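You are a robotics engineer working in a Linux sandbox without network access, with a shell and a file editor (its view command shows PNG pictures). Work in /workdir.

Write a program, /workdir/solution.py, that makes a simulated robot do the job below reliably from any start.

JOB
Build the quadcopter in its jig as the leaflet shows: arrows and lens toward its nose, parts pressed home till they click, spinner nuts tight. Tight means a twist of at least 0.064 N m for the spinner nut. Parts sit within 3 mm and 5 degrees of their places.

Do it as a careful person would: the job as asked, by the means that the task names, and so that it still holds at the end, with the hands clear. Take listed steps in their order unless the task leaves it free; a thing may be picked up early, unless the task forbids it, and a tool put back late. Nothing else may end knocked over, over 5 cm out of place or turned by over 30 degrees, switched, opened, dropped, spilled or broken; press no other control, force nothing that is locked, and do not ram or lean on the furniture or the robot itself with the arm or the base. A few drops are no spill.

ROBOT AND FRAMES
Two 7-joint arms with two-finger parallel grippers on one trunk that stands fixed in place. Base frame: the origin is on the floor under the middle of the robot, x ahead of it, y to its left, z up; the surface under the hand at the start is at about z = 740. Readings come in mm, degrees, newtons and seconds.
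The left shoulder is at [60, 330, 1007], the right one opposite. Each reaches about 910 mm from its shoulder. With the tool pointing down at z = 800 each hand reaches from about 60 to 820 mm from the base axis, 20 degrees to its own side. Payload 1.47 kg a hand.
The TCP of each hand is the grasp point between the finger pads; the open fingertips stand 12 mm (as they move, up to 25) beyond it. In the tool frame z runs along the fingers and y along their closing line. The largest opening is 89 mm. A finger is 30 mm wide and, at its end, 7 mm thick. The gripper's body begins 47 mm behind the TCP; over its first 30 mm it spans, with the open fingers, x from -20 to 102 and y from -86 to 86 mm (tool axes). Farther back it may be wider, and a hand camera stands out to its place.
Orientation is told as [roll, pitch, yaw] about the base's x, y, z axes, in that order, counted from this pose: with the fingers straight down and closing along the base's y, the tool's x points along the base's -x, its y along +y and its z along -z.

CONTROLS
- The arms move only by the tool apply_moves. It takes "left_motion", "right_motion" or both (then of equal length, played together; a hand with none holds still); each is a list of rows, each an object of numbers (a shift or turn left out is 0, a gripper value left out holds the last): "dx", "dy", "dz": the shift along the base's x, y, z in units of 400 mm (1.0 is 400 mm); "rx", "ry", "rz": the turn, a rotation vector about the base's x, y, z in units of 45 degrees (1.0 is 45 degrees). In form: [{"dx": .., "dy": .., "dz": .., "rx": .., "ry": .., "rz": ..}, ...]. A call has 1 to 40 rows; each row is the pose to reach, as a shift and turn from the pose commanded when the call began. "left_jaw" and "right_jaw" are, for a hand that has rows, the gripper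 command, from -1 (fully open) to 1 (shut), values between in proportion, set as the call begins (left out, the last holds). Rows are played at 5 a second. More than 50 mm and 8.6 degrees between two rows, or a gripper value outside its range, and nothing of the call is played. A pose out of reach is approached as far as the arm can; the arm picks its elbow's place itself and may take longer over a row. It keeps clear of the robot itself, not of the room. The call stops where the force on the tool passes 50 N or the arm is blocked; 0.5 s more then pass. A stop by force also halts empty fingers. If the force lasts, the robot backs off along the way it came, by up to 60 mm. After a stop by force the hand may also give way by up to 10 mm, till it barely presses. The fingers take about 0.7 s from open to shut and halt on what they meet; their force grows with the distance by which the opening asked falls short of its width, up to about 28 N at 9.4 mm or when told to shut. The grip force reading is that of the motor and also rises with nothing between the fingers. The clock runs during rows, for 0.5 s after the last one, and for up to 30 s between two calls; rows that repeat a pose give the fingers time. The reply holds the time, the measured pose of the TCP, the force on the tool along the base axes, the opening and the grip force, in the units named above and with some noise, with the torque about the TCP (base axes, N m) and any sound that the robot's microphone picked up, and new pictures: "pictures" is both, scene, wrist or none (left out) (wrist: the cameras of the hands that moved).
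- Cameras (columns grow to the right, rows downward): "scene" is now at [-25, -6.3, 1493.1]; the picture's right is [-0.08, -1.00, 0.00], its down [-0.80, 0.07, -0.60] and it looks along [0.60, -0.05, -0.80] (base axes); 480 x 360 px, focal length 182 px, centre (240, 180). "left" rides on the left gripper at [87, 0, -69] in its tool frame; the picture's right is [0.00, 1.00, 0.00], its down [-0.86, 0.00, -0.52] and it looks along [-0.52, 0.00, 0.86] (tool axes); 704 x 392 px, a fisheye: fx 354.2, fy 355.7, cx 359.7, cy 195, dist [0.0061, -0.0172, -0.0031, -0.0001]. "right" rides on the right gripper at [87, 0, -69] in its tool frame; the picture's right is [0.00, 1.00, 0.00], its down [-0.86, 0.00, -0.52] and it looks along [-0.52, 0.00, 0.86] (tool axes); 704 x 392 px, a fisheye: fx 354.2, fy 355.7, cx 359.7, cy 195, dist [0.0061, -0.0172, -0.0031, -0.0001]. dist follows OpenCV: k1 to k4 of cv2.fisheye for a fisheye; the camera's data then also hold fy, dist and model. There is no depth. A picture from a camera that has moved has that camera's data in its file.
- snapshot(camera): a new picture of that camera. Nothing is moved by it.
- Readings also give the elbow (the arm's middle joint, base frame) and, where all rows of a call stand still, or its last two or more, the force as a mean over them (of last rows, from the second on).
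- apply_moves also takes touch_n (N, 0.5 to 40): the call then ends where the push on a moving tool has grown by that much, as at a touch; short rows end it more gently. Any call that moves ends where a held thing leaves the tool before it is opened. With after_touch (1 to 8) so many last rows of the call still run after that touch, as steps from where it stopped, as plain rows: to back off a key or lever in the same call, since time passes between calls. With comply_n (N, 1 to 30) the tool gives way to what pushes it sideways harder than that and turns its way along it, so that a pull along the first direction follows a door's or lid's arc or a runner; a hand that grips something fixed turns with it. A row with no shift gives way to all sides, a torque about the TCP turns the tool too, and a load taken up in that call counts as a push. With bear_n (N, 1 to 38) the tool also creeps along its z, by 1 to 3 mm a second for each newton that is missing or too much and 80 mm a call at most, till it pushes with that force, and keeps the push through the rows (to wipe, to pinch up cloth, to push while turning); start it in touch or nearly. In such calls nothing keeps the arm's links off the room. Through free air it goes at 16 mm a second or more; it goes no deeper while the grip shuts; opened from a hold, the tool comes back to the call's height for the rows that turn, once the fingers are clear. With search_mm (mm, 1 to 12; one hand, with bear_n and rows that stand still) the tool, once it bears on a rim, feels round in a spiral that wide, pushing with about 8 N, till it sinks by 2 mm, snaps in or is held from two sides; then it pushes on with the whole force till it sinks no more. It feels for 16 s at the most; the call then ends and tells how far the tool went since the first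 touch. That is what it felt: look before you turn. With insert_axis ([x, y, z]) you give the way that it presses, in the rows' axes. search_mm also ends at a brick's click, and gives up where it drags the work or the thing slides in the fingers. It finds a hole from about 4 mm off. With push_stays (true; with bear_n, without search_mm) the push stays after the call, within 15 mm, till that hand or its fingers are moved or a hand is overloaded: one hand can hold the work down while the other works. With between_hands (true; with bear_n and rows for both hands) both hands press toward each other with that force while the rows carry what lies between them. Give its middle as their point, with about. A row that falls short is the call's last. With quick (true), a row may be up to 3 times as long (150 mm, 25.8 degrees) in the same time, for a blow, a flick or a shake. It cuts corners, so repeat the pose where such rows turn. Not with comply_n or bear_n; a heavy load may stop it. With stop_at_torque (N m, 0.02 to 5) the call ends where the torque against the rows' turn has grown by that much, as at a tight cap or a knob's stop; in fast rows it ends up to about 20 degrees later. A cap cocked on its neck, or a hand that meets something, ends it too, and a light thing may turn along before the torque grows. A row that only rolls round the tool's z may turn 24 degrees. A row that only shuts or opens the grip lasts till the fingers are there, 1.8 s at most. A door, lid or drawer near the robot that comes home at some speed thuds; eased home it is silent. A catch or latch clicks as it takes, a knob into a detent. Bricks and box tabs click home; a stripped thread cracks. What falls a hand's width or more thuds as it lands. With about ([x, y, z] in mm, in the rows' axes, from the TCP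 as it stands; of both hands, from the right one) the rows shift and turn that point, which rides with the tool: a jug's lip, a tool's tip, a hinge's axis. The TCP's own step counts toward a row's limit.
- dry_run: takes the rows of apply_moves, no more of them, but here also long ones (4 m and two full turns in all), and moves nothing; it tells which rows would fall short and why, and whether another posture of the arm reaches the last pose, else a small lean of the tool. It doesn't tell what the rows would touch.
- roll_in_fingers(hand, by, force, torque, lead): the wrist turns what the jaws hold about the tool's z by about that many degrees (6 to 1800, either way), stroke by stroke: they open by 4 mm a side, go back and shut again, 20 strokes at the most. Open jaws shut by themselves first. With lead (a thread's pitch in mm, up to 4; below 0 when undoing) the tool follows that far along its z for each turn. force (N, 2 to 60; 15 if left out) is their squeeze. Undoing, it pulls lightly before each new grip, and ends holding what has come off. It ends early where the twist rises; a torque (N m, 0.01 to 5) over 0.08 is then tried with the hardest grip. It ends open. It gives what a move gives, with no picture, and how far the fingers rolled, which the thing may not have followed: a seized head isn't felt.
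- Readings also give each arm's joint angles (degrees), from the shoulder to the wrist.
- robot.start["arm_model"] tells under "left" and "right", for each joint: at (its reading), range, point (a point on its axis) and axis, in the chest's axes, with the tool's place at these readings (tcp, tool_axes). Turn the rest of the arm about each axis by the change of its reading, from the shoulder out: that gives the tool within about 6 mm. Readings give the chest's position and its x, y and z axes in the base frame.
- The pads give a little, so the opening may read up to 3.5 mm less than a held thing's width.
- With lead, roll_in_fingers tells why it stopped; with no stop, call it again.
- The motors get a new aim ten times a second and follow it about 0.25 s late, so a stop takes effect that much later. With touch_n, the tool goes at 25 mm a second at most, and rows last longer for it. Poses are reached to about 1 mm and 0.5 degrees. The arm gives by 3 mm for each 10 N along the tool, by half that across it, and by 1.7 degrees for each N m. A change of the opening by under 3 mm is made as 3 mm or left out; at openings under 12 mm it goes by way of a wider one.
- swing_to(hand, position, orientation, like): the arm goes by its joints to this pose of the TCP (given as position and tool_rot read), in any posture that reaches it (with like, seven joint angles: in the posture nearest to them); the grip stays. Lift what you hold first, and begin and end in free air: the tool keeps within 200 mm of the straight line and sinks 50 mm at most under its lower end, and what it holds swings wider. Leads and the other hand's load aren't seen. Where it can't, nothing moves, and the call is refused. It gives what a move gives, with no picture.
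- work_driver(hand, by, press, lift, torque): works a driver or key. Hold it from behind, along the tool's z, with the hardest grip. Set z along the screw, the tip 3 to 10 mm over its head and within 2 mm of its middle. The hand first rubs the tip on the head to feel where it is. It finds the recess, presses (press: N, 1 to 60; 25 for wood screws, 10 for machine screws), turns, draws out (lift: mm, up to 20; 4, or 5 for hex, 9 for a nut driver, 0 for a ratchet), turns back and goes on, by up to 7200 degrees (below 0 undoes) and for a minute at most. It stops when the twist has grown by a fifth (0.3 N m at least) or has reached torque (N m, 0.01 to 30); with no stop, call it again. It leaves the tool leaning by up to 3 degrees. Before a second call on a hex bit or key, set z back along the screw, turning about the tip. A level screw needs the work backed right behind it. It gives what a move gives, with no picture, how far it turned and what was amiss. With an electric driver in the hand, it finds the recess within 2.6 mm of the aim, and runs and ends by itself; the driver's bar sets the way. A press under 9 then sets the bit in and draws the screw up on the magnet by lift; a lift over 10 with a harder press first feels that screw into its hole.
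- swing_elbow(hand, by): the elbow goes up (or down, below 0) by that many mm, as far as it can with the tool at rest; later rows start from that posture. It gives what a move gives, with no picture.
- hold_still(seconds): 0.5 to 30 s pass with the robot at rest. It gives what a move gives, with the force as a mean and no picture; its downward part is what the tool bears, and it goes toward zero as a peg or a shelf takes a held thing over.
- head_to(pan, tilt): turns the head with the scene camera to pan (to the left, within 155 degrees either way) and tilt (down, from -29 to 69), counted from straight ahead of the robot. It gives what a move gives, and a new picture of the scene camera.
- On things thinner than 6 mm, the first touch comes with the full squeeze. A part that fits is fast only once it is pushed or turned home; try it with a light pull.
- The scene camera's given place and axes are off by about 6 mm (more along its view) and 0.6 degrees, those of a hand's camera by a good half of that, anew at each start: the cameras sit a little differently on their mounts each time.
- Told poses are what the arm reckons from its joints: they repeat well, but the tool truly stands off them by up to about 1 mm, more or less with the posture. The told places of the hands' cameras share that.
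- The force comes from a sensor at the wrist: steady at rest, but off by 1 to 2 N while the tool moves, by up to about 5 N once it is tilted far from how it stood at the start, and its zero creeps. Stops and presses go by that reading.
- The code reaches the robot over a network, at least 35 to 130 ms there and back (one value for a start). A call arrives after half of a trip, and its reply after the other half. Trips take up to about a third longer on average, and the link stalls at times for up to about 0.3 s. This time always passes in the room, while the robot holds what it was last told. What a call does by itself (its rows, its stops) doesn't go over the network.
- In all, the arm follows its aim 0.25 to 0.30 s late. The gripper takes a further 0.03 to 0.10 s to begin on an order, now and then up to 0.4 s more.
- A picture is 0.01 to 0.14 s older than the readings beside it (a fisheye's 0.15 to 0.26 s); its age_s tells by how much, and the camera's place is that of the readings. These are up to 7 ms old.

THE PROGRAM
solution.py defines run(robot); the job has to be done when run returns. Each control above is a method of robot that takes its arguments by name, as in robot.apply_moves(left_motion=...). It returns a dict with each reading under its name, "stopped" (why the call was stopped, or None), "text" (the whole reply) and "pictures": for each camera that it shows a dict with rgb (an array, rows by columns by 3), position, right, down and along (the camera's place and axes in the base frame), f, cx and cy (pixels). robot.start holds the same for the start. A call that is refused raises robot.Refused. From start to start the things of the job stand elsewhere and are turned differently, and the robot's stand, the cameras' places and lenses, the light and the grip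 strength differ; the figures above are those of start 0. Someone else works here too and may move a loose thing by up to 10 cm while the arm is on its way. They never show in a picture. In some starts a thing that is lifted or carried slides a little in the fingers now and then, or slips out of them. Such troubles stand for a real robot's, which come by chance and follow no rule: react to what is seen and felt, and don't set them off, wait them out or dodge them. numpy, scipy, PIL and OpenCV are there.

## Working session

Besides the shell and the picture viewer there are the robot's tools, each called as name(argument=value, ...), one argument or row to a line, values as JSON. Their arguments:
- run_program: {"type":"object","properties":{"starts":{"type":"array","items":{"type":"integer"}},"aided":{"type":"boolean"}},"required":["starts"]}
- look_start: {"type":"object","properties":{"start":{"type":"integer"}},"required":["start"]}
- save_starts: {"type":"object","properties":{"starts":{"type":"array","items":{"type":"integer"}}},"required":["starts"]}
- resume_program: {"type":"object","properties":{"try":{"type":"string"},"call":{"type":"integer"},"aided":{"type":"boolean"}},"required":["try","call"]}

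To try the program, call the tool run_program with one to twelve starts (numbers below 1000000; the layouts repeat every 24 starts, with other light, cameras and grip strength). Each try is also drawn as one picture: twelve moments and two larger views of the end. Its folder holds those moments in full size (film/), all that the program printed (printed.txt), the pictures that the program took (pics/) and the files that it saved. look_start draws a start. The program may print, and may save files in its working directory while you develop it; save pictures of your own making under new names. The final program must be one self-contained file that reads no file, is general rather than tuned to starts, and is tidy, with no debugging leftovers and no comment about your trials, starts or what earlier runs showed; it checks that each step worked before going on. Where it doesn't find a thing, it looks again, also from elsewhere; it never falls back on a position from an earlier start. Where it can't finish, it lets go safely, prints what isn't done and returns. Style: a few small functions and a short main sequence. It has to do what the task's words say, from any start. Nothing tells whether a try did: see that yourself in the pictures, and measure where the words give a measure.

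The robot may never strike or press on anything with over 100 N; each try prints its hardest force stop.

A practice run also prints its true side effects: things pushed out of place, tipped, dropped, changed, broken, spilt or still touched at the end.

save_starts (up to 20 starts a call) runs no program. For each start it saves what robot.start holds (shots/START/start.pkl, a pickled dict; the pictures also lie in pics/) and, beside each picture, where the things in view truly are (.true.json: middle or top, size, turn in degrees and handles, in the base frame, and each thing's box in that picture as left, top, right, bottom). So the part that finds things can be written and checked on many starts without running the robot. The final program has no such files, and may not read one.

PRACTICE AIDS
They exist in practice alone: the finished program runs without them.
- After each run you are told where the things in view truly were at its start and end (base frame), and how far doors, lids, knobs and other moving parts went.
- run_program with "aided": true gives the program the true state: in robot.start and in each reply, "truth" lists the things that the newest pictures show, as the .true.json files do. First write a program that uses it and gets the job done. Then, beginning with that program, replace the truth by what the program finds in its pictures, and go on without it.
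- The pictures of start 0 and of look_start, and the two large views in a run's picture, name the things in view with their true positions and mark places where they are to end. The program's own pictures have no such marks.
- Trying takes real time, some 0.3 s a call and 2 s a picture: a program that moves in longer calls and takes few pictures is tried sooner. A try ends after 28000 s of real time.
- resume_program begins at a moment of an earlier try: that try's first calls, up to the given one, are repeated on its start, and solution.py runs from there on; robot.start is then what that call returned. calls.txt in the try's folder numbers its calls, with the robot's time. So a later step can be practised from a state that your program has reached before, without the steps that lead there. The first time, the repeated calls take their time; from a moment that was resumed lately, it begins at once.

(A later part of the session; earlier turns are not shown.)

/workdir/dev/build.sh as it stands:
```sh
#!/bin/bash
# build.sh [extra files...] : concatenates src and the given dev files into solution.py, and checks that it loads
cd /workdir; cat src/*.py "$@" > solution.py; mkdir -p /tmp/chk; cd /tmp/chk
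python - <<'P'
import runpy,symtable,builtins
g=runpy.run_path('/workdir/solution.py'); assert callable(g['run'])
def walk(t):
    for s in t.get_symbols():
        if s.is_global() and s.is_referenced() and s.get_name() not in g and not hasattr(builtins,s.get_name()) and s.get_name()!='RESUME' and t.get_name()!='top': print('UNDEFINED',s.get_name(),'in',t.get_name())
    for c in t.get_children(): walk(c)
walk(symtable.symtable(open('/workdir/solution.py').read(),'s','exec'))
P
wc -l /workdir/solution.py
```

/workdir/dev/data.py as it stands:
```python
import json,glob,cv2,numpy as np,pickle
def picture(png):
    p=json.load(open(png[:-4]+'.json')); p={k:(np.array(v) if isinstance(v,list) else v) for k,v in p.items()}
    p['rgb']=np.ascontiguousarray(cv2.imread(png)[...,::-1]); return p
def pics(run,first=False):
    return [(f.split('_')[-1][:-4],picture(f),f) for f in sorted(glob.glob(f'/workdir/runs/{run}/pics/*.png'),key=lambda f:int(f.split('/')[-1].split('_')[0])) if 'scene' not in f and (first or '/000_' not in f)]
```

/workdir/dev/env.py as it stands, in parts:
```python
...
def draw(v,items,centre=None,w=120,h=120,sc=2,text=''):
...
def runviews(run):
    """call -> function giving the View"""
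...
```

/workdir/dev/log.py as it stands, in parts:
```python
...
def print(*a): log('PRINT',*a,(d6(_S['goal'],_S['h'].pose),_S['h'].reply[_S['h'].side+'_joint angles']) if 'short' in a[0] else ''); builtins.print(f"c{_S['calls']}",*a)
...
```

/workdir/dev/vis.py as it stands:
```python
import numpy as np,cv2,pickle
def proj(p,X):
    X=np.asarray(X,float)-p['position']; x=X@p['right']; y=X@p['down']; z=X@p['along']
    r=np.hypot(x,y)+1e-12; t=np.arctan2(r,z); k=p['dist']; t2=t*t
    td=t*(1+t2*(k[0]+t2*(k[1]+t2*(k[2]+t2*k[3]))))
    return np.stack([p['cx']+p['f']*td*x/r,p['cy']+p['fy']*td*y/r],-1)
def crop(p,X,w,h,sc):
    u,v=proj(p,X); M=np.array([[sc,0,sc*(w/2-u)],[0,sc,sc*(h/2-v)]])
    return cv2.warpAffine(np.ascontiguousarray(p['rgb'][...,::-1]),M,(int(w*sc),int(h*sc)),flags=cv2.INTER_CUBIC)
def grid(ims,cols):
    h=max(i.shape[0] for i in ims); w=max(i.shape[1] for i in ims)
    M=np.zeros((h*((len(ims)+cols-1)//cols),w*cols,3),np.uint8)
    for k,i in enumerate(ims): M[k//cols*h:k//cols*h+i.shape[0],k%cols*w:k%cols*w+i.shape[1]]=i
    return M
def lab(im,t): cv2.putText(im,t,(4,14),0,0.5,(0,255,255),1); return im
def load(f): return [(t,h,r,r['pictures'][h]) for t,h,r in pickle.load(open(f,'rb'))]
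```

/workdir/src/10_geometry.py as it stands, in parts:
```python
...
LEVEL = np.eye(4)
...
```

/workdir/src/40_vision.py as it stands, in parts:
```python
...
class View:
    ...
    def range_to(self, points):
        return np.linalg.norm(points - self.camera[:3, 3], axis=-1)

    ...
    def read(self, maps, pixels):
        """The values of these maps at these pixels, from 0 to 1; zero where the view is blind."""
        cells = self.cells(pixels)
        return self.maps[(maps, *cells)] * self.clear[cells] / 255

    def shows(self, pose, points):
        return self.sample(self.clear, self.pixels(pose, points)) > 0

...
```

```bash
cd /workdir; cat dev/res.sh; grep -n "nut" runs/055_start214/log.txt | tail -40 | cut -c1-220; tail -3 runs/055_start214/calls.txt | cut -c1-200
```

```text
#!/bin/bash
# res.sh run call [python line] : builds a solution that resumes from that state
cd /workdir; python - "$1" "$2" "$3" <<'P' > /tmp/res.py
import sys,base64
d=open(f'runs/{sys.argv[1]}/state_{sys.argv[2]}.pkl','rb').read()
print("import base64\nRESUME='state_%s.pkl'\nopen(RESUME,'wb').write(base64.b64decode(%r))"%(sys.argv[2],base64.b64encode(d)))
print(sys.argv[3])
P
dev/build.sh dev/log.py /tmp/res.py
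510:[2754s c1376]   examine False nut@[531.9 126.3 801.2] tilt137 0.15 truth[426. -89. 748.] yaw-99.0 tilt87
511:[2754s c1376]   examine False nut@[540.7 147.9 759.5] tilt180 0.14 truth[426. -89. 748.] yaw-99.0 tilt87
512:[2772s c1378]   examine False nut@[530.6 227.8 743.3] tilt138 0.32 truth[426. -89. 748.] yaw-99.0 tilt87
513:[2772s c1378] INSTALL nut@[421.9 -85.6 751.4] tilt70 seat [ 66.  -74.   59.5] call 1376
514:[2772s c1378]  move set_down nut@[ 396.3 -121.   747.8] tilt90 left lean 10>66 w16 cost4.6 end [409.3  58.8 741.9] tilt14 tip [-3.9  0.  16.5]
515:[2786s c1383]   sight [-0.5  2.3 -0.  -0.  -0.  -0.9] 0.89 nut@[ 395.7 -118.8  747.8] tilt90 truth[ 397. -119.  748.] yaw-2.0 tilt90
521:[2812s c1399]   set True nut@[408.4  57.7 749.3] tilt0 0.58 rival 0.58 truth[410.  58. 750.] yaw-120.0 tilt0
522:[2812s c1399] INSTALL nut@[421.9 -85.6 751.4] tilt70 seat [ 66.  -74.   59.5] call 1397
523:[2812s c1399]  PUSH nut@[421.9 -85.6 751.4] tilt70 left [417.1 -59.3 781.9] [ 0.2  0.2 -1. ] [ -0. -50.   0.]
526:[2869s c1423]   examine True nut@[ 427.2 -101.4  747.8] tilt90 0.82 truth[ 428. -102.  748.] yaw-75.0 tilt87
527:[2869s c1423] INSTALL nut@[ 427.2 -101.4  747.8] tilt90 seat [ 66.  -74.   59.5] call 1421
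528:[2869s c1423]  move set_down nut@[ 427.2 -101.4  747.8] tilt90 right lean 10>10 w19 cost1.8 end [364.2 -20.  747.8] tilt90 tip [ 4.1 -5.8  9.5]
529:[2882s c1427]   sight [-0.1 -0.1 -0.  -0.   0.   2.7] 0.99 nut@[ 427.  -101.1  747.8] tilt90 truth[ 428. -102.  748.] yaw-75.0 tilt87
535:[2906s c1441]   set True nut@[372.8 -19.4 747.8] tilt90 0.93 rival 0.94 truth[374. -20. 748.] yaw-82.0 tilt87
536:[2906s c1441] INSTALL nut@[372.8 -19.4 747.8] tilt90 seat [ 66.  -74.   59.5] call 1439
537:[2906s c1441]  move set_down nut@[372.8 -19.4 747.8] tilt90 left lean 10>66 w16 cost4.0 end [448.7  -0.5 741.9] tilt14 tip [-3.9  0.  16.5]
538:[2917s c1447]   sight [ 0.  -0.3 -0.  -0.  -0.   1.1] 0.86 nut@[372.9 -19.5 747.8] tilt90 truth[374. -20. 748.] yaw-82.0 tilt87
544:[2943s c1463]   set True nut@[446.2  -0.2 749.3] tilt0 0.63 rival 0.62 truth[448.   0. 750.] yaw5.0 tilt0
545:[2943s c1463] INSTALL nut@[446.2  -0.2 749.3] tilt0 seat [ 66.  -74.   59.5] call 1461
546:[2943s c1463]  move fit nut@[446.2  -0.2 749.3] tilt0 left lean 0>0 w16 cost0.7 end [548.  144.8 799.5] tilt0 tip [0. 0. 1.]
547:[2951s c1469]   sight [ 0.4  0.3 -0.   0.   0.  -6. ] 0.84 nut@[446.6   0.1 749.3] tilt0 truth[448.   0. 750.] yaw5.0 tilt0
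558:[3095s c1544] INSTALL nut@[408.4  57.7 749.3] tilt0 seat [66.  74.  59.5] call 1542
559:[3095s c1544]  move fit nut@[408.4  57.7 749.3] tilt0 right lean 0>0 w16 cost0.6 end [548.2  -3.2 799.5] tilt0 tip [0. 0. 1.]
560:[3106s c1550]   sight [ 0.1  0.7 -0.  -0.   0.   4.9] 0.71 nut@[408.5  58.4 749.3] tilt0 truth[410.  58. 750.] yaw-120.0 tilt0
571:[3240s c1621] INSTALL nut@[ 806.6 -224.1  747.8] tilt90 seat [-66.   74.   59.5] call 1619
572:[3240s c1621]  move set_down nut@[ 806.6 -224.1  747.8] tilt90 right lean 10>0 w16 cost2.0 end [ 491.  -265.7  747.8] tilt90 tip [3. 0. 6.]
573:[3245s c1624]   sight [ 0.2 -0.6 -0.   0.  -0.  -6.7] 0.68 nut@[ 807.9 -224.5  747.8] tilt90 truth[ 807. -226.  748.] yaw104.0 tilt90
579:[3268s c1638]   set True nut@[ 488.8 -256.9  747.8] tilt90 0.84 rival 0.84 truth[ 489. -258.  748.] yaw10.0 tilt90
580:[3268s c1638] INSTALL nut@[ 488.8 -256.9  747.8] tilt90 seat [-66.   74.   59.5] call 1636
581:[3268s c1638]  move set_down nut@[ 488.8 -256.9  747.8] tilt90 right lean 60>16 w16 cost4.5 end [ 411.4 -160.   741.9] tilt14 tip [-6.9  0.   2. ]
582:[3275s c1643]   sight [ 0.2  0.2 -0.  -0.   0.   0.4] 0.73 nut@[ 488.9 -256.7  747.8] tilt90 truth[ 489. -258.  748.] yaw10.0 tilt90
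588:[3299s c1656]   set True nut@[ 411.8 -160.7  749.3] tilt0 0.72 rival 0.70 truth[ 412. -161.  750.] yaw11.0 tilt0
589:[3299s c1656] INSTALL nut@[ 411.8 -160.7  749.3] tilt0 seat [-66.   74.   59.5] call 1654
590:[3299s c1656]  move fit nut@[ 411.8 -160.7  749.3] tilt0 left lean 5>5 w16 cost0.8 end [680.2  -3.  799.5] tilt0 tip [-0.3  0.   2. ]
591:[3309s c1662]   sight [-0.3 -0.2 -0.   0.   0.  -4.3] 0.80 nut@[ 411.5 -160.9  749.3] tilt0 truth[ 412. -161.  750.] yaw11.0 tilt0
605:[3463s c1735] INSTALL nut@[426.9 -80.5 747.8] tilt90 seat [-66.  -74.   59.5] call 1733
606:[3463s c1735]  move set_down nut@[426.9 -80.5 747.8] tilt90 right lean 60>16 w16 cost4.6 end [409.8 -18.6 741.9] tilt14 tip [-6.9  0.   2. ]
607:[3478s c1743] PRINT Trying the nut again: it does not lie where it was expected. 
608:[3835s c1946] PRINT GIVE UP the nut was not found 
609:[3846s c1951] PRINT Not fitted: 1 x nut. 
1947 3842.6 s swing_to
1948 3844.7 s swing_to
1949 3846.0 s swing_to
```

```bash
cd /workdir; ls runs/055_start214 | head -80 | tr '\n' ' '; python - <<'P'
import json,glob
for f in glob.glob('/workdir/runs/055_start214/*.json'): print(f)
P
cat dev/log.py | head -70
```

```text
calls.txt film film.png log.txt pics printed.txt solution.py state_1014.pkl state_103.pkl state_1042.pkl state_1061.pkl state_1091.pkl state_1115.pkl state_1141.pkl state_1158.pkl state_1176.pkl state_1199.pkl state_1220.pkl state_1241.pkl state_126.pkl state_1264.pkl state_1274.pkl state_1304.pkl state_1307.pkl state_1329.pkl state_1376.pkl state_1397.pkl state_1421.pkl state_1439.pkl state_1461.pkl state_1542.pkl state_155.pkl state_1619.pkl state_1636.pkl state_1654.pkl state_1733.pkl state_175.pkl state_203.pkl state_227.pkl state_262.pkl state_285.pkl state_306.pkl state_333.pkl state_365.pkl state_393.pkl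 state_423.pkl state_507.pkl state_522.pkl state_542.pkl state_545.pkl state_568.pkl state_594.pkl state_632.pkl state_655.pkl state_685.pkl state_718.pkl state_74.pkl state_748.pkl state_768.pkl state_798.pkl state_831.pkl state_865.pkl state_887.pkl state_915.pkl state_992.pkl truth.pkl views.pkl 

# ---- development logging (not part of the final program)
import pickle, time, traceback, builtins
np.set_printoptions(precision=1,suppress=True,linewidth=200)
_F=open('log.txt','w'); _S=dict(clock=0,calls=0,pics=0,t0=time.time(),truth=[],b=None); _V=[]; _T={}
def log(*a): _F.write(f"[{_S['clock']:.0f}s c{_S['calls']}] "+' '.join(str(x) for x in a)+'\n'); _F.flush()
def print(*a): log('PRINT',*a,(d6(_S['goal'],_S['h'].pose),_S['h'].reply[_S['h'].side+'_joint angles']) if 'short' in a[0] else ''); builtins.print(f"c{_S['calls']}",*a)
def m6(M): return np.r_[M[:3,3],turn_between(np.eye(4),M)].round(1)
def d6(a,b): return np.r_[b[:3,3]-a[:3,3],turn_between(a,b)].round(1)
def pdesc(p): return f"{p.kind.name}@{p.middle.round(1) if p.pose is not None else None} tilt{angle(p.pose[:3,2],UP) if p.pose is not None else 0:.0f}"
def tr(p,at=None):
    at=p.middle if at is None else at
    T=[t for t in _S['truth'] if p.kind.name in t['name'] and 'whip' not in t['name']]
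    if not T: return ''
    t=min(T,key=lambda t:np.linalg.norm(at-t['centre'])); return f"truth{np.array(t['centre'])} yaw{t['yaw']} tilt{t['tilt']}"
import functools
def wrap(cls,name,before=None,after=None):
    f=getattr(cls,name) if cls else globals()[name]
    @functools.wraps(f)
    def g(*a,**k):
        if before: before(*a,**k)
        r=f(*a,**k)
        if after: after(r,*a,**k)
        return r
    if cls: setattr(cls,name,g)
    else: globals()[name]=g
def _note(r,h,reply):
    _S['clock']=reply['clock']; _S['calls']+=1
    if reply.get('truth') and reply.get('pictures'): _S['truth']=reply['truth']
    if reply.get('pictures'): _S['pics']+=1
    if h.stopped and 'changed by as much' not in h.stopped: log('  STOP',h.side,h.stopped.partition(': ')[2][:60] or h.stopped[:60],h.pose[:3,3],h.force,h.opening)
    if reply.get('heard'): log('  heard',reply['heard'])
wrap(Hand,'note',after=_note)
def hs(h): return f"{h.pose[:3,3]} F{h.force} w{h.opening}"
wrap(Hand,'feel',after=lambda r,h,*a,**k:log('  feel',r,hs(h)))
wrap(Hand,'press',after=lambda r,h,*a,**k:log('  press',a,k,h.clicked,_S.get('f'),hs(h)))
def _play(r,h,*a,**k):
    if k.get('bear_n',0)>8: _S['f']=(round(k['bear_n']),h.force[2])
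wrap(Hand,'play',after=_play)
wrap(Hand,'close_on',after=lambda r,h,l,w:log('  close',r,w,hs(h)))
wrap(Hand,'wring',after=lambda r,h,e,o,c:log(f'  wring {r:.2f}',c,hs(h),'lean',lean(h.pose).round()) if r>0.025 or c>1 or h.opening<14 else None)
wrap(Hand,'settle',before=lambda h,g:_S.update(goal=g,h=h))
def _look(v,h): _V.append((_S['calls'],h.side,v.picture,h.opening,h.pose,h.mount,h.cast,h.lens)); _T[_S['calls']]=h.reply.get('truth')
wrap(Hand,'look',after=_look)
def _st(b):
    pickle.dump(dict(frame=b.frame.pose,rack=b.fixtures[2].pose,stand=b.fixtures[3].pose,clutter=b.clutter,leaflets=b.leaflets,bounds=b.bounds,hands=[(h.mount,h.cast,h.lens,h.load) for h in b.hands],offsets={h.side:h.offset for h in b.hands},parts=[(p.kind.name,p.pose,p.seat,p.tumbled,p.lost) for p in b.parts]),open(f"state_{_S['calls']-2}.pkl",'wb'))
wrap(Builder,'install',before=lambda b,p,s:p.seat is None and (_st(b),log('INSTALL',pdesc(p),'seat',s[:3,3],'call',_S['calls']-2)))
wrap(Builder,'handle',before=lambda b,p,m,f:log(' move',f.__name__,pdesc(p),m.hand.side,f'lean {lean(m.start@m.grip):.0f}>{lean(m.end@m.grip):.0f} w{m.width:.0f} cost{m.cost:.1f} end',m.end[:3,3],f'tilt{angle(m.end[:3,2],UP):.0f} tip',carry(m.grip,fingertips(m.width)*UP)))
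wrap(Bench,'sight',before=lambda b,p,v:_S.update(p0=p.pose),after=lambda r,b,p,v:log('  sight',d6(_S['p0'],p.pose),f'{likeness([v],p.shape,p.pose)[0]:.2f}',pdesc(p),tr(p)))
wrap(None,'scan',after=lambda r,*a,**k:_S.update(sc=r[0][0]))
wrap(Builder,'in_hand',after=lambda r,b,p,h,v,hold:log('  in hand',d6(hold,r),f'{likeness([v],p.shape,h.pose@r)[0]:.2f} rival {_S["sc"]:.2f}',carry(h.pose@r,p.shape.middle),tr(p,h.pose[:3,3])))
wrap(Builder,'frame_seen',after=lambda r,b,*a:log('  frame',d6(b.frame.pose,r)))
wrap(Builder,'offset_seen',after=lambda r,b,p,s,v:log(f'  offset {r:.1f} {likeness(v,p.shape,p.pose)[0]:.2f}',p.middle,tr(p)))
wrap(Hand,'withdraw',before=lambda h,*a:log('  withdraw; from aim',(h.pose[:3,3]-_S.get('goal',h.pose)[:3,3])))
wrap(None,'resting_fit',after=lambda r,*a,**k:_S.update(rf=r))
wrap(Bench,'examine',after=lambda r,b,p,pt:log('  examine',r[0]>SURE,pdesc(Thing(p.shape,r[1],p.kind)),f'{r[0]:.2f}',tr(p,pt)))
wrap(Bench,'map_table',after=lambda r,b,f:log('frame',m6(b.frame.pose),'rack',m6(inverse(b.frame.pose)@b.fixtures[2].pose),[(m6(h.mount),h.offset[:2,3]) for h in b.hands]))
wrap(Builder,'set_down',after=lambda r,b,p,m,h:log('  set',not p.lost,pdesc(p),f'{likeness(b.views,p.shape,p.pose)[0]:.2f} rival {_S["rf"][0]:.2f}',tr(p)))
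wrap(Builder,'push_clear',before=lambda b,p,h,t,w:log(' PUSH',pdesc(p),h.side,t[:3,3],t[:3,2],w))
wrap(Builder,'fetch_early',before=lambda b,p:_st(b))
wrap(Builder,'push_home',before=lambda b,p:log(' push home'))
wrap(Builder,'__init__',after=lambda r,b,robot:_S.update(b=b))
def resume(robot,path):
    d=pickle.load(open(path,'rb')); b=Builder.__new__(Builder); b.hands=[]; _S['b']=b
    for side,(mount,cast,lens,load) in zip(SHOULDERS,d['hands']):
        h=Hand.__new__(Hand); h.robot,h.side,h.aim,h.mount,h.cast,h.lens,h.load=robot,side,LEVEL,mount,cast,lens,None
        h.offset=d.get('offsets',{}).get(side,LEVEL); h.clicked=False; h.note(robot.start); h.home=shift(*SHOULDERS[side])@shift(290)@OUTWARD; b.hands.append(h)
    b.frame,b.clutter,b.bounds,b.parts,b.views=Thing(FRAME,d['frame']),d['clutter'],d['bounds'],[],[]; b.fixtures=[b.frame,Thing(JIG,d['frame']),Thing(RACK,d['rack']),Thing(STAND,d.get('stand',d['frame']@shift(49,-170)))]
    b.leaflets=d.get('leaflets',np.zeros((0,3)))
```

```bash
cd /workdir; dev/res.sh 055_start214 1733
```

```text
2013 /workdir/solution.py
```

resume_program(
  try="055_start214",
  call=1733,
  aided=true,
)

```text
start 214: the program ran to its end; ended at 3868 s after 220 calls; force stops 0; side effects: none; picture: runs/056_start214/film.png
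truly, at the start (base frame, mm): green propeller middle [525.0, -124.0, 750.0], turned -91.0 degrees; pink propeller middle [597.0, -126.0, 750.0], turned -91.0 degrees; green propeller middle [560.0, -135.0, 760.0], turned -88.0 degrees; pink propeller middle [692.0, -147.0, 750.0], turned -68.0 degrees; speed controller middle [454.0, 87.0, 744.0], turned 51.0 degrees; brushless motor middle [484.0, -4.0, 752.0], turned -81.0 degrees; spinner nut middle [428.0, -80.0, 748.0], turned -7.0 degrees; brushless motor middle [508.0, -328.0, 752.0], turned -82.0 degrees; spinner nut middle [807.0, -226.0, 748.0], turned 104.0 degrees; brushless motor middle [676.0, -285.0, 752.0], turned -69.0 degrees; spinner nut middle [748.0, 55.0, 748.0], turned 29.0 degrees; brushless motor middle [482.0, -265.0, 752.0], turned 1.0 degrees; spinner nut middle [397.0, -119.0, 748.0], turned -2.0 degrees; flight controller middle [559.0, 317.0, 744.0], turned -93.0 degrees; nose camera middle [687.0, 216.0, 750.0], turned 134.0 degrees; radio receiver middle [390.0, 312.0, 749.0], turned 150.0 degrees
truly, at the end (base frame, mm): green propeller middle [549.0, 145.0, 792.0], turned 55.0 degrees; pink propeller middle [549.0, -3.0, 792.0], turned 138.0 degrees; green propeller middle [680.0, -3.0, 792.0], turned -139.0 degrees; pink propeller middle [681.0, 144.0, 792.0], turned -41.0 degrees; speed controller middle [614.0, 71.0, 775.0], turned -90.0 degrees; brushless motor middle [549.0, -3.0, 786.0], turned 117.0 degrees; spinner nut middle [549.0, 145.0, 806.0], turned -18.0 degrees; brushless motor middle [681.0, 144.0, 786.0], turned -128.0 degrees; spinner nut middle [681.0, -4.0, 806.0], turned -50.0 degrees; brushless motor middle [681.0, -4.0, 786.0], turned 113.0 degrees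; spinner nut middle [199.0, 219.0, 750.0], turned 155.0 degrees; brushless motor middle [549.0, 145.0, 786.0], turned -112.0 degrees; spinner nut middle [549.0, -3.0, 806.0], turned -146.0 degrees; flight controller middle [615.0, 70.0, 783.0], turned -90.0 degrees; nose camera middle [561.0, 70.0, 779.0], turned -90.0 degrees; radio receiver middle [664.0, 70.0, 777.0], turned 90.0 degrees
c1743 Trying the nut again: it does not lie where it was expected.
, line 1505, in find
    raise DeadEnd(f"the {part.kind.name} was not found")
<run_path>.DeadEnd: the nut was not found
```

```bash
cd /workdir; cut -c1-200 runs/056_start214/log.txt | head -50; cat > /tmp/t5.py <<'E'
exec(open('/workdir/dev/env.py').read())
R=runviews('056_start214'); ims=[]
p=np.array([199,219,750.])
for c in sorted(R):
    v=R[c]()
    if v.shows(LEVEL,p[None])[0]: ims.append(draw(v,[],p,160,120,2,f'{c} {v.range_to(p):.0f}'))
print(len(ims))
cv2.imwrite('/tmp/a.png',grid(ims[:12],4))
E
python /tmp/t5.py
```

```text
[3463s c1735] INSTALL nut@[426.9 -80.5 747.8] tilt90 seat [-66.  -74.   59.5] call 1733
[3463s c1735]  move set_down nut@[426.9 -80.5 747.8] tilt90 right lean 60>16 w16 cost4.6 end [409.8 -18.6 741.9] tilt14 tip [-6.9  0.   2. ]
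[3478s c1743] PRINT Trying the nut again: it does not lie where it was expected. 
[3868s c1955] Traceback (most recent call last):
  File "solution.py", line 1988, in run
    b.build([(n,s) for n,s in step if not any(p.seat is not None and p.kind.name==n and distance(p.seat,s)<1 for p in b.parts)])
    ~~~~~~~^^^^^^^^^^^^^^^^^^^^^^^^^^^^^^^^^^^^^^^^^^^^^^^^^^^^^^^^^^^^^^^^^^^^^^^^^^^^^^^^^^^^^^^^^^^^^^^^^^^^^^^^^^^^^^^^^^^^^
  File "solution.py", line 1881, in build
    self.persist(part, lambda: self.install(part, seat))
    ~~~~~~~~~~~~^^^^^^^^^^^^^^^^^^^^^^^^^^^^^^^^^^^^^^^^
  File "solution.py", line 1846, in persist
    self.recover(lost)
    ~~~~~~~~~~~~^^^^^^
  File "solution.py", line 1536, in recover
    self.find(part)
    ~~~~~~~~~^^^^^^
  File "solution.py", line 1505, in find
    raise DeadEnd(f"the {part.kind.name} was not found")
<run_path>.DeadEnd: the nut was not found

[3868s c1955] END real 3274 cpu 60 pics 62 MB 424
6
```

View /tmp/a.png

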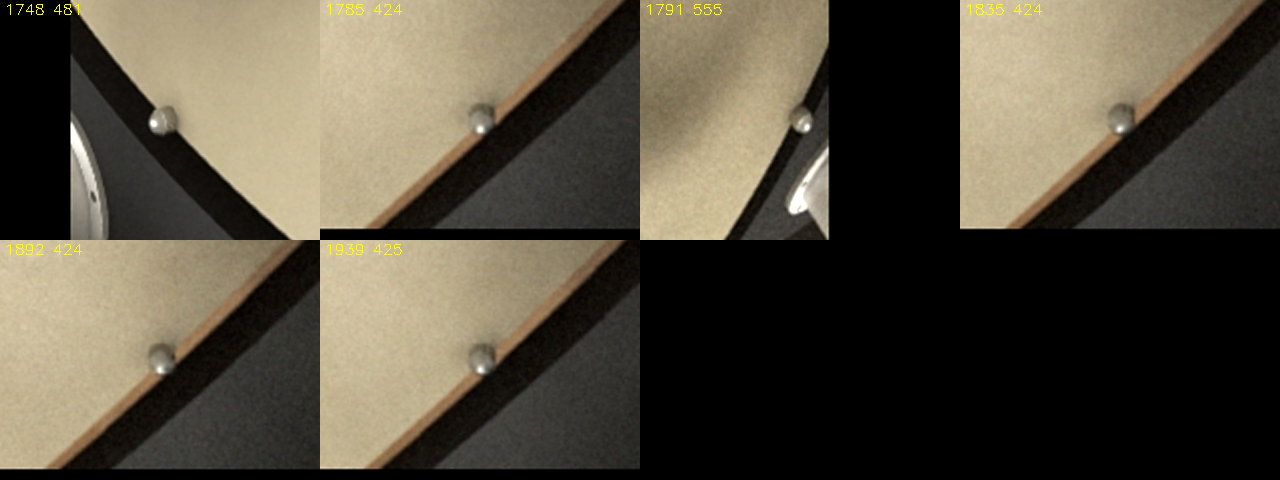

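```bash
cd /workdir; awk 'length>120{print FILENAME": "FNR}' src/*.py; timeout 500 python dev/sim.py whole "[0,1]"; dev/build.sh; head -40 solution.py; grep -n "open(\|pickle\|truth\|import " solution.py
```

```text
0:  mot:/././c5/./c4. spe:. fli:/. rec:. cam:. dec:. puc:. ant:/. bat:. pin:~/c4.~.~.. nut://c4./c4.//./c4. 28s
1:  mot:/./c4././. spe:. fli:. rec:/. cam:. dec:. puc:. ant:. bat:. pin:./c4..~. nut:/c4.//./c5.//. 29s
1907 /workdir/solution.py
"""Builds the quadcopter in its jig, step by step as its leaflet shows.

Parts are found by fitting their shapes to the pictures of the hand cameras. Each one is picked up,
set down and taken again until it is upright and within reach, then fitted, pressed home and checked.
Lengths are in mm and angles in degrees. A pose is a 4 x 4 matrix.
"""
import re
from collections import Counter, namedtuple
from contextlib import suppress
from copy import copy
from functools import cache, cached_property
from itertools import chain, pairwise, product

import cv2
import numpy as np
from scipy import ndimage
from scipy.spatial import ConvexHull, cKDTree
from scipy.spatial.transform import Rotation

TABLE = 740.0
UP = np.array([0.0, 0.0, 1.0])
LEVEL = np.eye(4)
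NOTHING = np.zeros((0, 3))


# ---------------------------------------------------------------- poses

def dot(u, v):
    return (u * v).sum(-1, keepdims=True)


def unit(v):
    return v / (np.sqrt(dot(v, v)) + 1e-12)


def shift(x=0.0, y=0.0, z=0.0):
    pose = np.eye(4)
    pose[:3, 3] = x, y, z
    return pose

7:import re
8:from collections import Counter, namedtuple
9:from contextlib import suppress
10:from copy import copy
11:from functools import cache, cached_property
12:from itertools import chain, pairwise, product
14:import cv2
15:import numpy as np
16:from scipy import ndimage
17:from scipy.spatial import ConvexHull, cKDTree
18:from scipy.spatial.transform import Rotation
```

run_program(
  starts=[240,245,250,255,260,263],
  aided=false,
)

```text
start 240: the program ran to its end; ended at 2337 s after 1233 calls; force stops 0; side effects: none; picture: runs/057_start240/film.png
truly, at the start (base frame, mm): green propeller middle [517.0, -252.0, 750.0], turned -115.0 degrees; pink propeller middle [714.0, -221.0, 753.0], turned -64.0 degrees; green propeller middle [579.0, -228.0, 750.0], turned -105.0 degrees; pink propeller middle [644.0, -223.0, 750.0], turned -101.0 degrees; speed controller middle [437.0, -31.0, 744.0], turned -105.0 degrees; brushless motor middle [891.0, -339.0, 752.0], turned 12.0 degrees; spinner nut middle [523.0, -365.0, 748.0], turned -16.0 degrees; brushless motor middle [464.0, -156.0, 752.0], turned 15.0 degrees; spinner nut middle [368.0, -271.0, 748.0], turned 131.0 degrees; brushless motor middle [693.0, -411.0, 752.0], turned 0.0 degrees; spinner nut middle [716.0, -329.0, 748.0], turned -146.0 degrees; brushless motor middle [833.0, -323.0, 752.0], turned 7.0 degrees; spinner nut middle [472.0, -100.0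, 748.0], turned 7.0 degrees; flight controller middle [743.0, 12.0, 744.0], turned -14.0 degrees; nose camera middle [380.0, 184.0, 750.0], turned 96.0 degrees; radio receiver middle [543.0, 201.0, 749.0], turned -25.0 degrees
truly, at the end (base frame, mm): green propeller middle [548.0, 45.0, 792.0], turned 40.0 degrees; pink propeller middle [549.0, -103.0, 792.0], turned -41.0 degrees; green propeller middle [681.0, -103.0, 792.0], turned -139.0 degrees; pink propeller middle [681.0, 44.0, 792.0], turned 137.0 degrees; speed controller middle [615.0, -29.0, 775.0], turned -90.0 degrees; brushless motor middle [681.0, 44.0, 786.0], turned -10.0 degrees; spinner nut middle [681.0, 44.0, 806.0], turned -100.0 degrees; brushless motor middle [549.0, -104.0, 786.0], turned 94.0 degrees; spinner nut middle [549.0, 44.0, 806.0], turned -160.0 degrees; brushless motor middle [549.0, 44.0, 786.0], turned -122.0 degrees; spinner nut middle [681.0, -104.0, 806.0], turned 122.0 degrees; brushless motor middle [681.0, -104.0, 786.0], turned 123.0 degrees; spinner nut middle [549.0, -104.0, 806.0], turned -125.0 degrees; flight controller middle [615.0, -30.0, 783.0], turned -90.0 degrees; nose camera middle [561.0, -30.0, 779.0], turned -90.0 degrees; top deck middle [626.0, -30.0, 799.0], turned -90.0 degrees
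The quadcopter is built.

start 245: the program ran to its end; ended at 2933 s after 1528 calls; force stops 0; side effects: none; picture: runs/057_start245/film.png
truly, at the start (base frame, mm): green propeller middle [529.0, -304.0, 750.0], turned -89.0 degrees; pink propeller middle [626.0, -288.0, 750.0], turned -90.0 degrees; green propeller middle [573.0, -296.0, 750.0], turned -81.0 degrees; pink propeller middle [702.0, -269.0, 750.0], turned -99.0 degrees; speed controller middle [742.0, -156.0, 744.0], turned 92.0 degrees; brushless motor middle [413.0, -108.0, 752.0], turned 70.0 degrees; spinner nut middle [668.0, -477.0, 748.0], turned 38.0 degrees; brushless motor middle [691.0, -374.0, 752.0], turned 9.0 degrees; spinner nut middle [500.0, -545.0, 748.0], turned 72.0 degrees; brushless motor middle [686.0, -578.0, 752.0], turned -119.0 degrees; spinner nut middle [785.0, -398.0, 748.0], turned 114.0 degrees; brushless motor middle [620.0, -479.0, 752.0], turned -49.0 degrees; spinner nut middle [716.0, -510.0, 748.0], turned -114.0 degrees; flight controller middle [898.0, 168.0, 744.0], turned 164.0 degrees; nose camera middle [685.0, 144.0, 750.0], turned 138.0 degrees; radio receiver middle [782.0, 179.0, 749.0], turned 39.0 degrees
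truly, at the end (base frame, mm): 
Trying the motor again: it slipped out of the fingers.
Trying the motor again: it slipped out of the fingers.
Trying the pink propeller again: the fingers did not get hold of it.
Trying the nut again: it is not on its shaft.
Trying the nut again: it does not lie where it was expected.
Stopped: the nut could not be fitted.
Not fitted: 2 x nut.

start 250: the program ran to its end; ended at 2249 s after 1171 calls; force stops 0; side effects: none; picture: runs/057_start250/film.png
truly, at the start (base frame, mm): green propeller middle [510.0, -185.0, 760.0], turned -94.0 degrees; pink propeller middle [610.0, -185.0, 760.0], turned -91.0 degrees; green propeller middle [573.0, -171.0, 750.0], turned -91.0 degrees; pink propeller middle [683.0, -185.0, 750.0], turned -69.0 degrees; speed controller middle [435.0, -58.0, 744.0], turned -2.0 degrees; brushless motor middle [570.0, -301.0, 752.0], turned 58.0 degrees; spinner nut middle [516.0, -282.0, 748.0], turned 64.0 degrees; brushless motor middle [442.0, -129.0, 752.0], turned -77.0 degrees; spinner nut middle [699.0, -288.0, 748.0], turned -16.0 degrees; brushless motor middle [391.0, -254.0, 752.0], turned 38.0 degrees; spinner nut middle [687.0, -111.0, 748.0], turned 17.0 degrees; brushless motor middle [653.0, -406.0, 752.0], turned -68.0 degrees; spinner nut middle [748.0, 114.0, 748.0], turned 72.0 degrees; flight controller middle [747.0, 221.0, 744.0], turned -121.0 degrees; nose camera middle [412.0, 233.0, 750.0], turned -103.0 degrees; radio receiver middle [816.0, 239.0, 749.0], turned -128.0 degrees
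truly, at the end (base frame, mm): green propeller middle [680.0, -54.0, 792.0], turned -139.0 degrees; pink propeller middle [548.0, -53.0, 792.0], turned 139.0 degrees; green propeller middle [550.0, 95.0, 792.0], turned -139.0 degrees; pink propeller middle [681.0, 94.0, 792.0], turned -42.0 degrees; speed controller middle [615.0, 20.0, 775.0], turned -90.0 degrees; brushless motor middle [681.0, -54.0, 786.0], turned 108.0 degrees; spinner nut middle [549.0, -53.0, 806.0], turned 101.0 degrees; brushless motor middle [549.0, -53.0, 786.0], turned 97.0 degrees; spinner nut middle [681.0, 94.0, 806.0], turned -35.0 degrees; brushless motor middle [549.0, 95.0, 786.0], turned -21.0 degrees; spinner nut middle [681.0, -54.0, 806.0], turned 2.0 degrees; brushless motor middle [681.0, 94.0, 786.0], turned 52.0 degrees; spinner nut middle [549.0, 95.0, 806.0], turned -30.0 degrees; flight controller middle [615.0, 20.0, 783.0], turned -90.0 degrees; nose camera middle [561.0, 20.0, 779.0], turned -90.0 degrees; top deck middle [626.0, 20.0, 799.0], turned -90.0 degrees
The quadcopter is built.

start 255: the program ran to its end; ended at 2290 s after 1175 calls; force stops 0; side effects: none; picture: runs/057_start255/film.png
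truly, at the start (base frame, mm): green propeller middle [510.0, -286.0, 760.0], turned -93.0 degrees; pink propeller middle [594.0, -284.0, 750.0], turned -85.0 degrees; green propeller middle [545.0, -296.0, 750.0], turned -92.0 degrees; pink propeller middle [698.0, -275.0, 750.0], turned -83.0 degrees; speed controller middle [494.0, -123.0, 744.0], turned -124.0 degrees; brushless motor middle [346.0, -275.0, 752.0], turned 86.0 degrees; spinner nut middle [751.0, -180.0, 748.0], turned -122.0 degrees; brushless motor middle [681.0, -368.0, 752.0], turned 11.0 degrees; spinner nut middle [399.0, -272.0, 748.0], turned -20.0 degrees; brushless motor middle [391.0, -182.0, 752.0], turned 31.0 degrees; spinner nut middle [469.0, -183.0, 748.0], turned 143.0 degrees; brushless motor middle [637.0, -459.0, 752.0], turned 32.0 degrees; spinner nut middle [679.0, -520.0, 748.0], turned 17.0 degrees; flight controller middle [841.0, 103.0, 744.0], turned 107.0 degrees; nose camera middle [673.0, 73.0, 750.0], turned 35.0 degrees; radio receiver middle [605.0, 168.0, 749.0], turned -86.0 degrees
truly, at the end (base frame, mm): green propeller middle [680.0, -154.0, 792.0], turned -140.0 degrees; pink propeller middle [548.0, -153.0, 792.0], turned 137.0 degrees; green propeller middle [549.0, -6.0, 792.0], turned 40.0 degrees; pink propeller middle [681.0, -6.0, 792.0], turned -42.0 degrees; speed controller middle [614.0, -80.0, 775.0], turned -90.0 degrees; brushless motor middle [549.0, -6.0, 786.0], turned -74.0 degrees; spinner nut middle [681.0, -154.0, 806.0], turned 81.0 degrees; brushless motor middle [681.0, -154.0, 786.0], turned 107.0 degrees; spinner nut middle [549.0, -6.0, 806.0], turned 138.0 degrees; brushless motor middle [549.0, -154.0, 786.0], turned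 -81.0 degrees; spinner nut middle [549.0, -154.0, 806.0], turned 57.0 degrees; brushless motor middle [681.0, -6.0, 786.0], turned -118.0 degrees; flight controller middle [615.0, -80.0, 783.0], turned -90.0 degrees; nose camera middle [561.0, -80.0, 779.0], turned -90.0 degrees; top deck middle [626.0, -80.0, 799.0], turned -90.0 degrees; drone battery middle [609.0, -80.0, 809.0], turned -90.0 degrees
The quadcopter is built.

start 260: the program ran to its end; ended at 2269 s after 1182 calls; force stops 0; side effects: none; picture: runs/057_start260/film.png
truly, at the start (base frame, mm): green propeller middle [560.0, -135.0, 760.0], turned -94.0 degrees; pink propeller middle [670.0, -149.0, 750.0], turned -98.0 degrees; green propeller middle [611.0, -158.0, 750.0], turned -121.0 degrees; pink propeller middle [741.0, -138.0, 750.0], turned -83.0 degrees; speed controller middle [709.0, 224.0, 744.0], turned 120.0 degrees; brushless motor middle [671.0, -381.0, 752.0], turned 73.0 degrees; spinner nut middle [442.0, -42.0, 748.0], turned -100.0 degrees; brushless motor middle [515.0, -20.0, 752.0], turned 32.0 degrees; spinner nut middle [848.0, -220.0, 748.0], turned 170.0 degrees; brushless motor middle [555.0, -291.0, 752.0], turned -135.0 degrees; spinner nut middle [856.0, -314.0, 748.0], turned 115.0 degrees; brushless motor middle [738.0, -280.0, 752.0], turned -179.0 degrees; spinner nut middle [402.0, -199.0, 748.0], turned 128.0 degrees; flight controller middle [478.0, 282.0, 744.0], turned -101.0 degrees; nose camera middle [775.0, 265.0, 750.0], turned 167.0 degrees; radio receiver middle [787.0, 12.0, 749.0], turned 83.0 degrees
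truly, at the end (base frame, mm): green propeller middle [731.0, -4.0, 792.0], turned -139.0 degrees; pink propeller middle [598.0, -4.0, 792.0], turned 135.0 degrees; green propeller middle [599.0, 144.0, 792.0], turned -140.0 degrees; pink propeller middle [730.0, 144.0, 792.0], turned 138.0 degrees; brushless motor middle [731.0, 144.0, 786.0], turned 126.0 degrees; spinner nut middle [599.0, -4.0, 806.0], turned 1.0 degrees; brushless motor middle [599.0, -4.0, 786.0], turned 152.0 degrees; spinner nut middle [731.0, -4.0, 806.0], turned -173.0 degrees; brushless motor middle [599.0, 144.0, 786.0], turned 48.0 degrees; spinner nut middle [731.0, 144.0, 806.0], turned -175.0 degrees; brushless motor middle [731.0, -4.0, 786.0], turned 30.0 degrees; spinner nut middle [599.0, 144.0, 806.0], turned 77.0 degrees; nose camera middle [611.0, 70.0, 779.0], turned -90.0 degrees; top deck middle [676.0, 70.0, 799.0], turned -90.0 degrees; drone battery middle [659.0, 70.0, 809.0], turned -90.0 degrees; navigation puck middle [707.0, 70.0, 806.0], turned 20.0 degrees
The quadcopter is built.

start 263: the program ran to its end; ended at 2488 s after 1245 calls; force stops 0; side effects: none; picture: runs/057_start263/film.png
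truly, at the start (base frame, mm): green propeller middle [524.0, -139.0, 750.0], turned -87.0 degrees; pink propeller middle [622.0, -126.0, 750.0], turned -85.0 degrees; green propeller middle [571.0, -139.0, 750.0], turned -109.0 degrees; pink propeller middle [693.0, -129.0, 750.0], turned -59.0 degrees; speed controller middle [746.0, 98.0, 744.0], turned -17.0 degrees; brushless motor middle [414.0, 36.0, 752.0], turned -127.0 degrees; spinner nut middle [485.0, -17.0, 748.0], turned 49.0 degrees; brushless motor middle [447.0, -341.0, 752.0], turned -35.0 degrees; spinner nut middle [702.0, -261.0, 748.0], turned 141.0 degrees; brushless motor middle [641.0, -341.0, 752.0], turned 37.0 degrees; spinner nut middle [475.0, -163.0, 748.0], turned 167.0 degrees; brushless motor middle [506.0, -310.0, 752.0], turned 49.0 degrees; spinner nut middle [610.0, -251.0, 748.0], turned 69.0 degrees; flight controller middle [466.0, 133.0, 744.0], turned -52.0 degrees; nose camera middle [487.0, 383.0, 750.0], turned 179.0 degrees; radio receiver middle [672.0, 412.0, 749.0], turned 51.0 degrees
truly, at the end (base frame, mm): green propeller middle [549.0, 144.0, 792.0], turned 41.0 degrees; pink propeller middle [549.0, -3.0, 792.0], turned 138.0 degrees; green propeller middle [680.0, -4.0, 792.0], turned 41.0 degrees; pink propeller middle [681.0, 144.0, 792.0], turned -42.0 degrees; speed controller middle [614.0, 70.0, 775.0], turned -90.0 degrees; brushless motor middle [549.0, -3.0, 786.0], turned -156.0 degrees; spinner nut middle [549.0, -3.0, 806.0], turned 84.0 degrees; brushless motor middle [681.0, 144.0, 786.0], turned -154.0 degrees; spinner nut middle [681.0, 144.0, 806.0], turned -127.0 degrees; brushless motor middle [681.0, -4.0, 786.0], turned -84.0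 degrees; spinner nut middle [681.0, -4.0, 806.0], turned 108.0 degrees; brushless motor middle [549.0, 145.0, 786.0], turned 78.0 degrees; spinner nut middle [549.0, 145.0, 806.0], turned 59.0 degrees; flight controller middle [615.0, 70.0, 783.0], turned -90.0 degrees; nose camera middle [561.0, 70.0, 779.0], turned -90.0 degrees; top deck middle [626.0, 70.0, 799.0], turned -90.0 degrees
Trying the nut again: the fingers did not get hold of it.
The quadcopter is built.
```

```bash
cd /workdir; cat runs/057_start245/printed.txt | uniq -c; ls runs/057_start245/pics | wc -l; tail -150 runs/057_start245/calls.txt | awk '{printf "%s:%s:%s ", $1,$2,$4} END{print ""}'
```

```text
      2 Trying the motor again: it slipped out of the fingers.
      1 Trying the pink propeller again: the fingers did not get hold of it.
      1 Trying the nut again: it is not on its shaft.
      1 Trying the nut again: it does not lie where it was expected.
      1 Stopped: the nut could not be fitted.
      1 Not fitted: 2 x nut.
348
1379:2659.6:apply_moves 1380:2663.4:apply_moves 1381:2665.2:apply_moves 1382:2667.1:apply_moves 1383:2668.8:swing_to 1384:2669.6:apply_moves 1385:2672.7:apply_moves 1386:2674.2:apply_moves 1387:2675.6:apply_moves 1388:2676.6:apply_moves 1389:2680.1:apply_moves 1390:2681.6:swing_to 1391:2683.1:swing_to 1392:2684.5:swing_to 1393:2685.8:swing_to 1394:2686.8:apply_moves 1395:2688.6:apply_moves 1396:2692.4:apply_moves 1397:2694.2:apply_moves 1398:2696.1:apply_moves 1399:2697.9:swing_to 1400:2698.9:apply_moves 1401:2702.1:apply_moves 1402:2703.6:apply_moves 1403:2705.0:apply_moves 1404:2706.0:apply_moves 1405:2709.4:apply_moves 1406:2711.7:swing_to 1407:2713.1:swing_to 1408:2714.7:swing_to 1409:2716.2:swing_to 1410:2717.2:apply_moves 1411:2719.0:apply_moves 1412:2720.0:apply_moves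 1413:2721.0:apply_moves 1414:2722.1:apply_moves 1415:2725.9:apply_moves 1416:2727.7:apply_moves 1417:2729.6:apply_moves 1418:2732.3:swing_to 1419:2733.2:apply_moves 1420:2736.2:apply_moves 1421:2737.7:apply_moves 1422:2739.1:apply_moves 1423:2740.1:apply_moves 1424:2744.2:apply_moves 1425:2745.8:swing_to 1426:2747.3:swing_to 1427:2748.8:swing_to 1428:2751.1:swing_to 1429:2752.9:apply_moves 1430:2754.8:apply_moves 1431:2755.8:apply_moves 1432:2756.8:apply_moves 1433:2757.8:apply_moves 1434:2761.7:apply_moves 1435:2763.5:apply_moves 1436:2765.3:apply_moves 1437:2768.3:swing_to 1438:2769.1:apply_moves 1439:2772.2:apply_moves 1440:2773.6:apply_moves 1441:2775.1:apply_moves 1442:2776.1:apply_moves 1443:2779.4:apply_moves 1444:2782.6:swing_to 1445:2783.6:apply_moves 1446:2785.5:apply_moves 1447:2786.5:apply_moves 1448:2787.5:apply_moves 1449:2788.6:apply_moves 1450:2792.2:apply_moves 1451:2794.0:apply_moves 1452:2795.9:apply_moves 1453:2797.3:swing_to 1454:2798.1:apply_moves 1455:2801.2:apply_moves 1456:2802.6:apply_moves 1457:2804.1:apply_moves 1458:2805.1:apply_moves 1459:2808.4:apply_moves 1460:2810.0:swing_to 1461:2811.3:swing_to 1462:2812.9:swing_to 1463:2814.5:swing_to 1464:2815.6:apply_moves 1465:2817.3:apply_moves 1466:2821.2:apply_moves 1467:2823.0:apply_moves 1468:2824.8:apply_moves 1469:2826.9:swing_to 1470:2827.8:apply_moves 1471:2830.8:apply_moves 1472:2832.2:apply_moves 1473:2833.7:apply_moves 1474:2834.7:apply_moves 1475:2837.8:apply_moves 1476:2839.5:swing_to 1477:2840.5:apply_moves 1478:2842.2:apply_moves 1479:2843.3:apply_moves 1480:2844.3:apply_moves 1481:2845.3:apply_moves 1482:2849.1:apply_moves 1483:2851.2:apply_moves 1484:2853.0:apply_moves 1485:2854.9:swing_to 1486:2855.7:apply_moves 1487:2858.6:apply_moves 1488:2860.0:apply_moves 1489:2861.4:apply_moves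 1490:2862.5:apply_moves 1491:2866.0:apply_moves 1492:2868.0:swing_to 1493:2869.0:apply_moves 1494:2870.8:apply_moves 1495:2871.8:apply_moves 1496:2875.5:apply_moves 1497:2877.4:apply_moves 1498:2879.2:apply_moves 1499:2881.1:swing_to 1500:2881.9:apply_moves 1501:2884.9:apply_moves 1502:2886.5:apply_moves 1503:2887.9:apply_moves 1504:2889.1:apply_moves 1505:2892.4:apply_moves 1506:2893.9:swing_to 1507:2896.0:swing_to 1508:2898.2:swing_to 1509:2900.4:swing_to 1510:2902.2:apply_moves 1511:2904.0:apply_moves 1512:2905.0:apply_moves 1513:2906.0:apply_moves 1514:2907.1:apply_moves 1515:2910.9:apply_moves 1516:2912.7:apply_moves 1517:2914.5:apply_moves 1518:2916.8:swing_to 1519:2917.6:apply_moves 1520:2920.7:apply_moves 1521:2922.2:apply_moves 1522:2923.6:apply_moves 1523:2924.7:apply_moves 1524:2926.1:apply_moves 1525:2927.1:apply_moves 1526:2929.3:swing_to 1527:2930.7:swing_to 1528:2932.5:swing_to 
```

View /workdir/runs/057_start245/film.png

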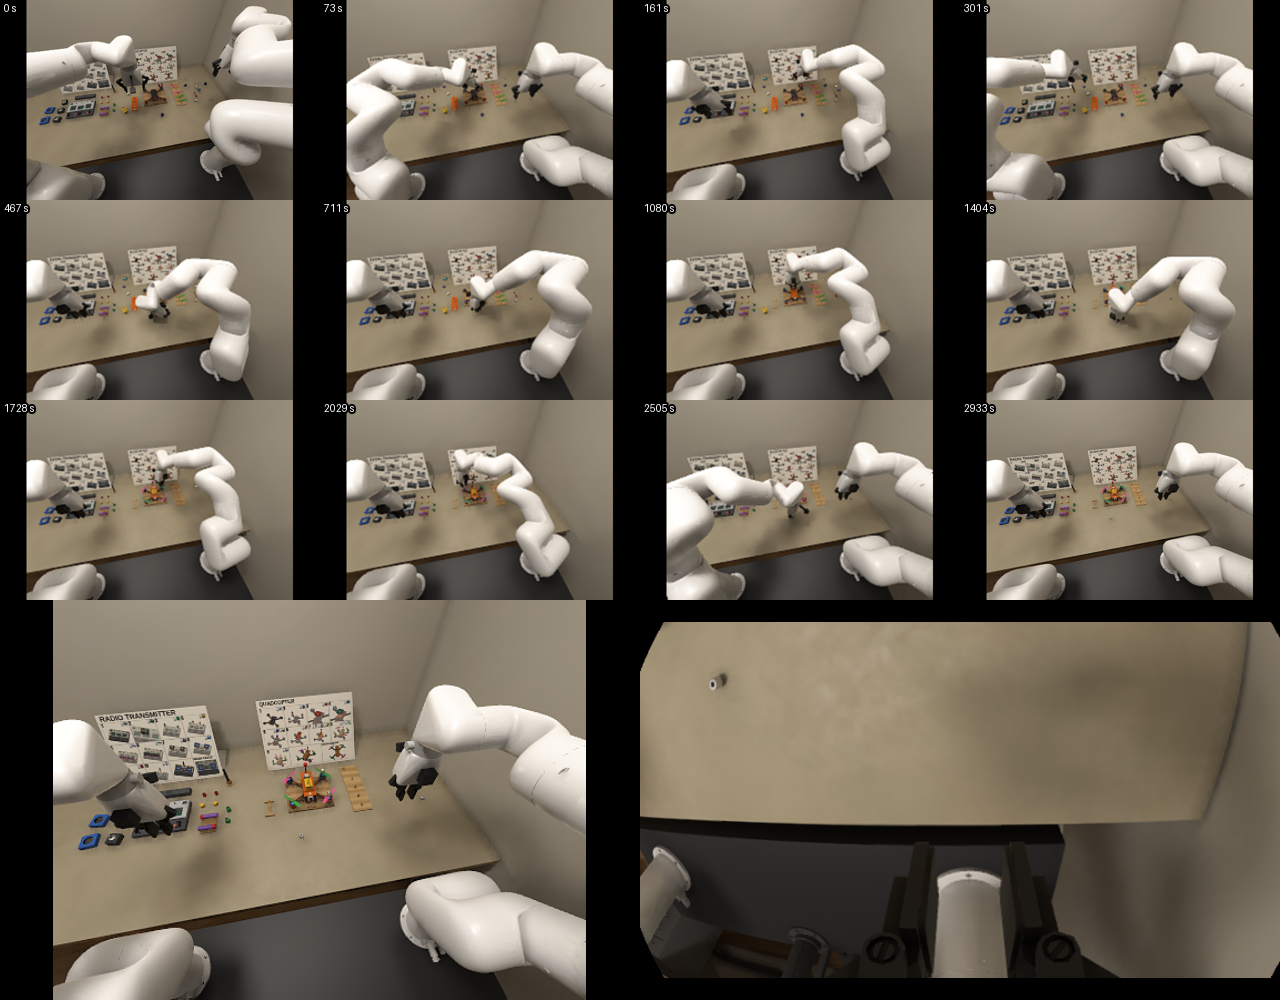

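```bash
cd /workdir; cat > /tmp/t6.py <<'E'
exec(open('/workdir/dev/env.py').read())
F=sorted(glob.glob('runs/057_start245/pics/*.png')); print(len(F),F[-3:])
ims=[]
for f in F[-72:]:
    m=json.load(open(f[:-4]+'.json')); im=cv2.imread(f)
    ims.append(lab(cv2.resize(im[100:330,220:500],(200,164)),os.path.basename(f)[:5]+' %.0f %.0f %.0f'%tuple(m['position'])))
cv2.imwrite('/tmp/a.png',grid(ims,9))
E
python /tmp/t6.py
```

```text
174 ['runs/057_start245/pics/964_right.png', 'runs/057_start245/pics/976_right.png', 'runs/057_start245/pics/990_right.png']
```

```bash
cd /workdir; sed -i "s#F=sorted(glob.glob('runs/057_start245/pics/\*.png'))#F=sorted(glob.glob('runs/057_start245/pics/*.png'),key=lambda f:int(os.path.basename(f).split('_')[0]))#; s#\[:5\]#[:6]#" /tmp/t6.py; python /tmp/t6.py
```

```text
174 ['runs/057_start245/pics/1568_left.png', 'runs/057_start245/pics/1574_right.png', 'runs/057_start245/pics/1587_right.png']
```

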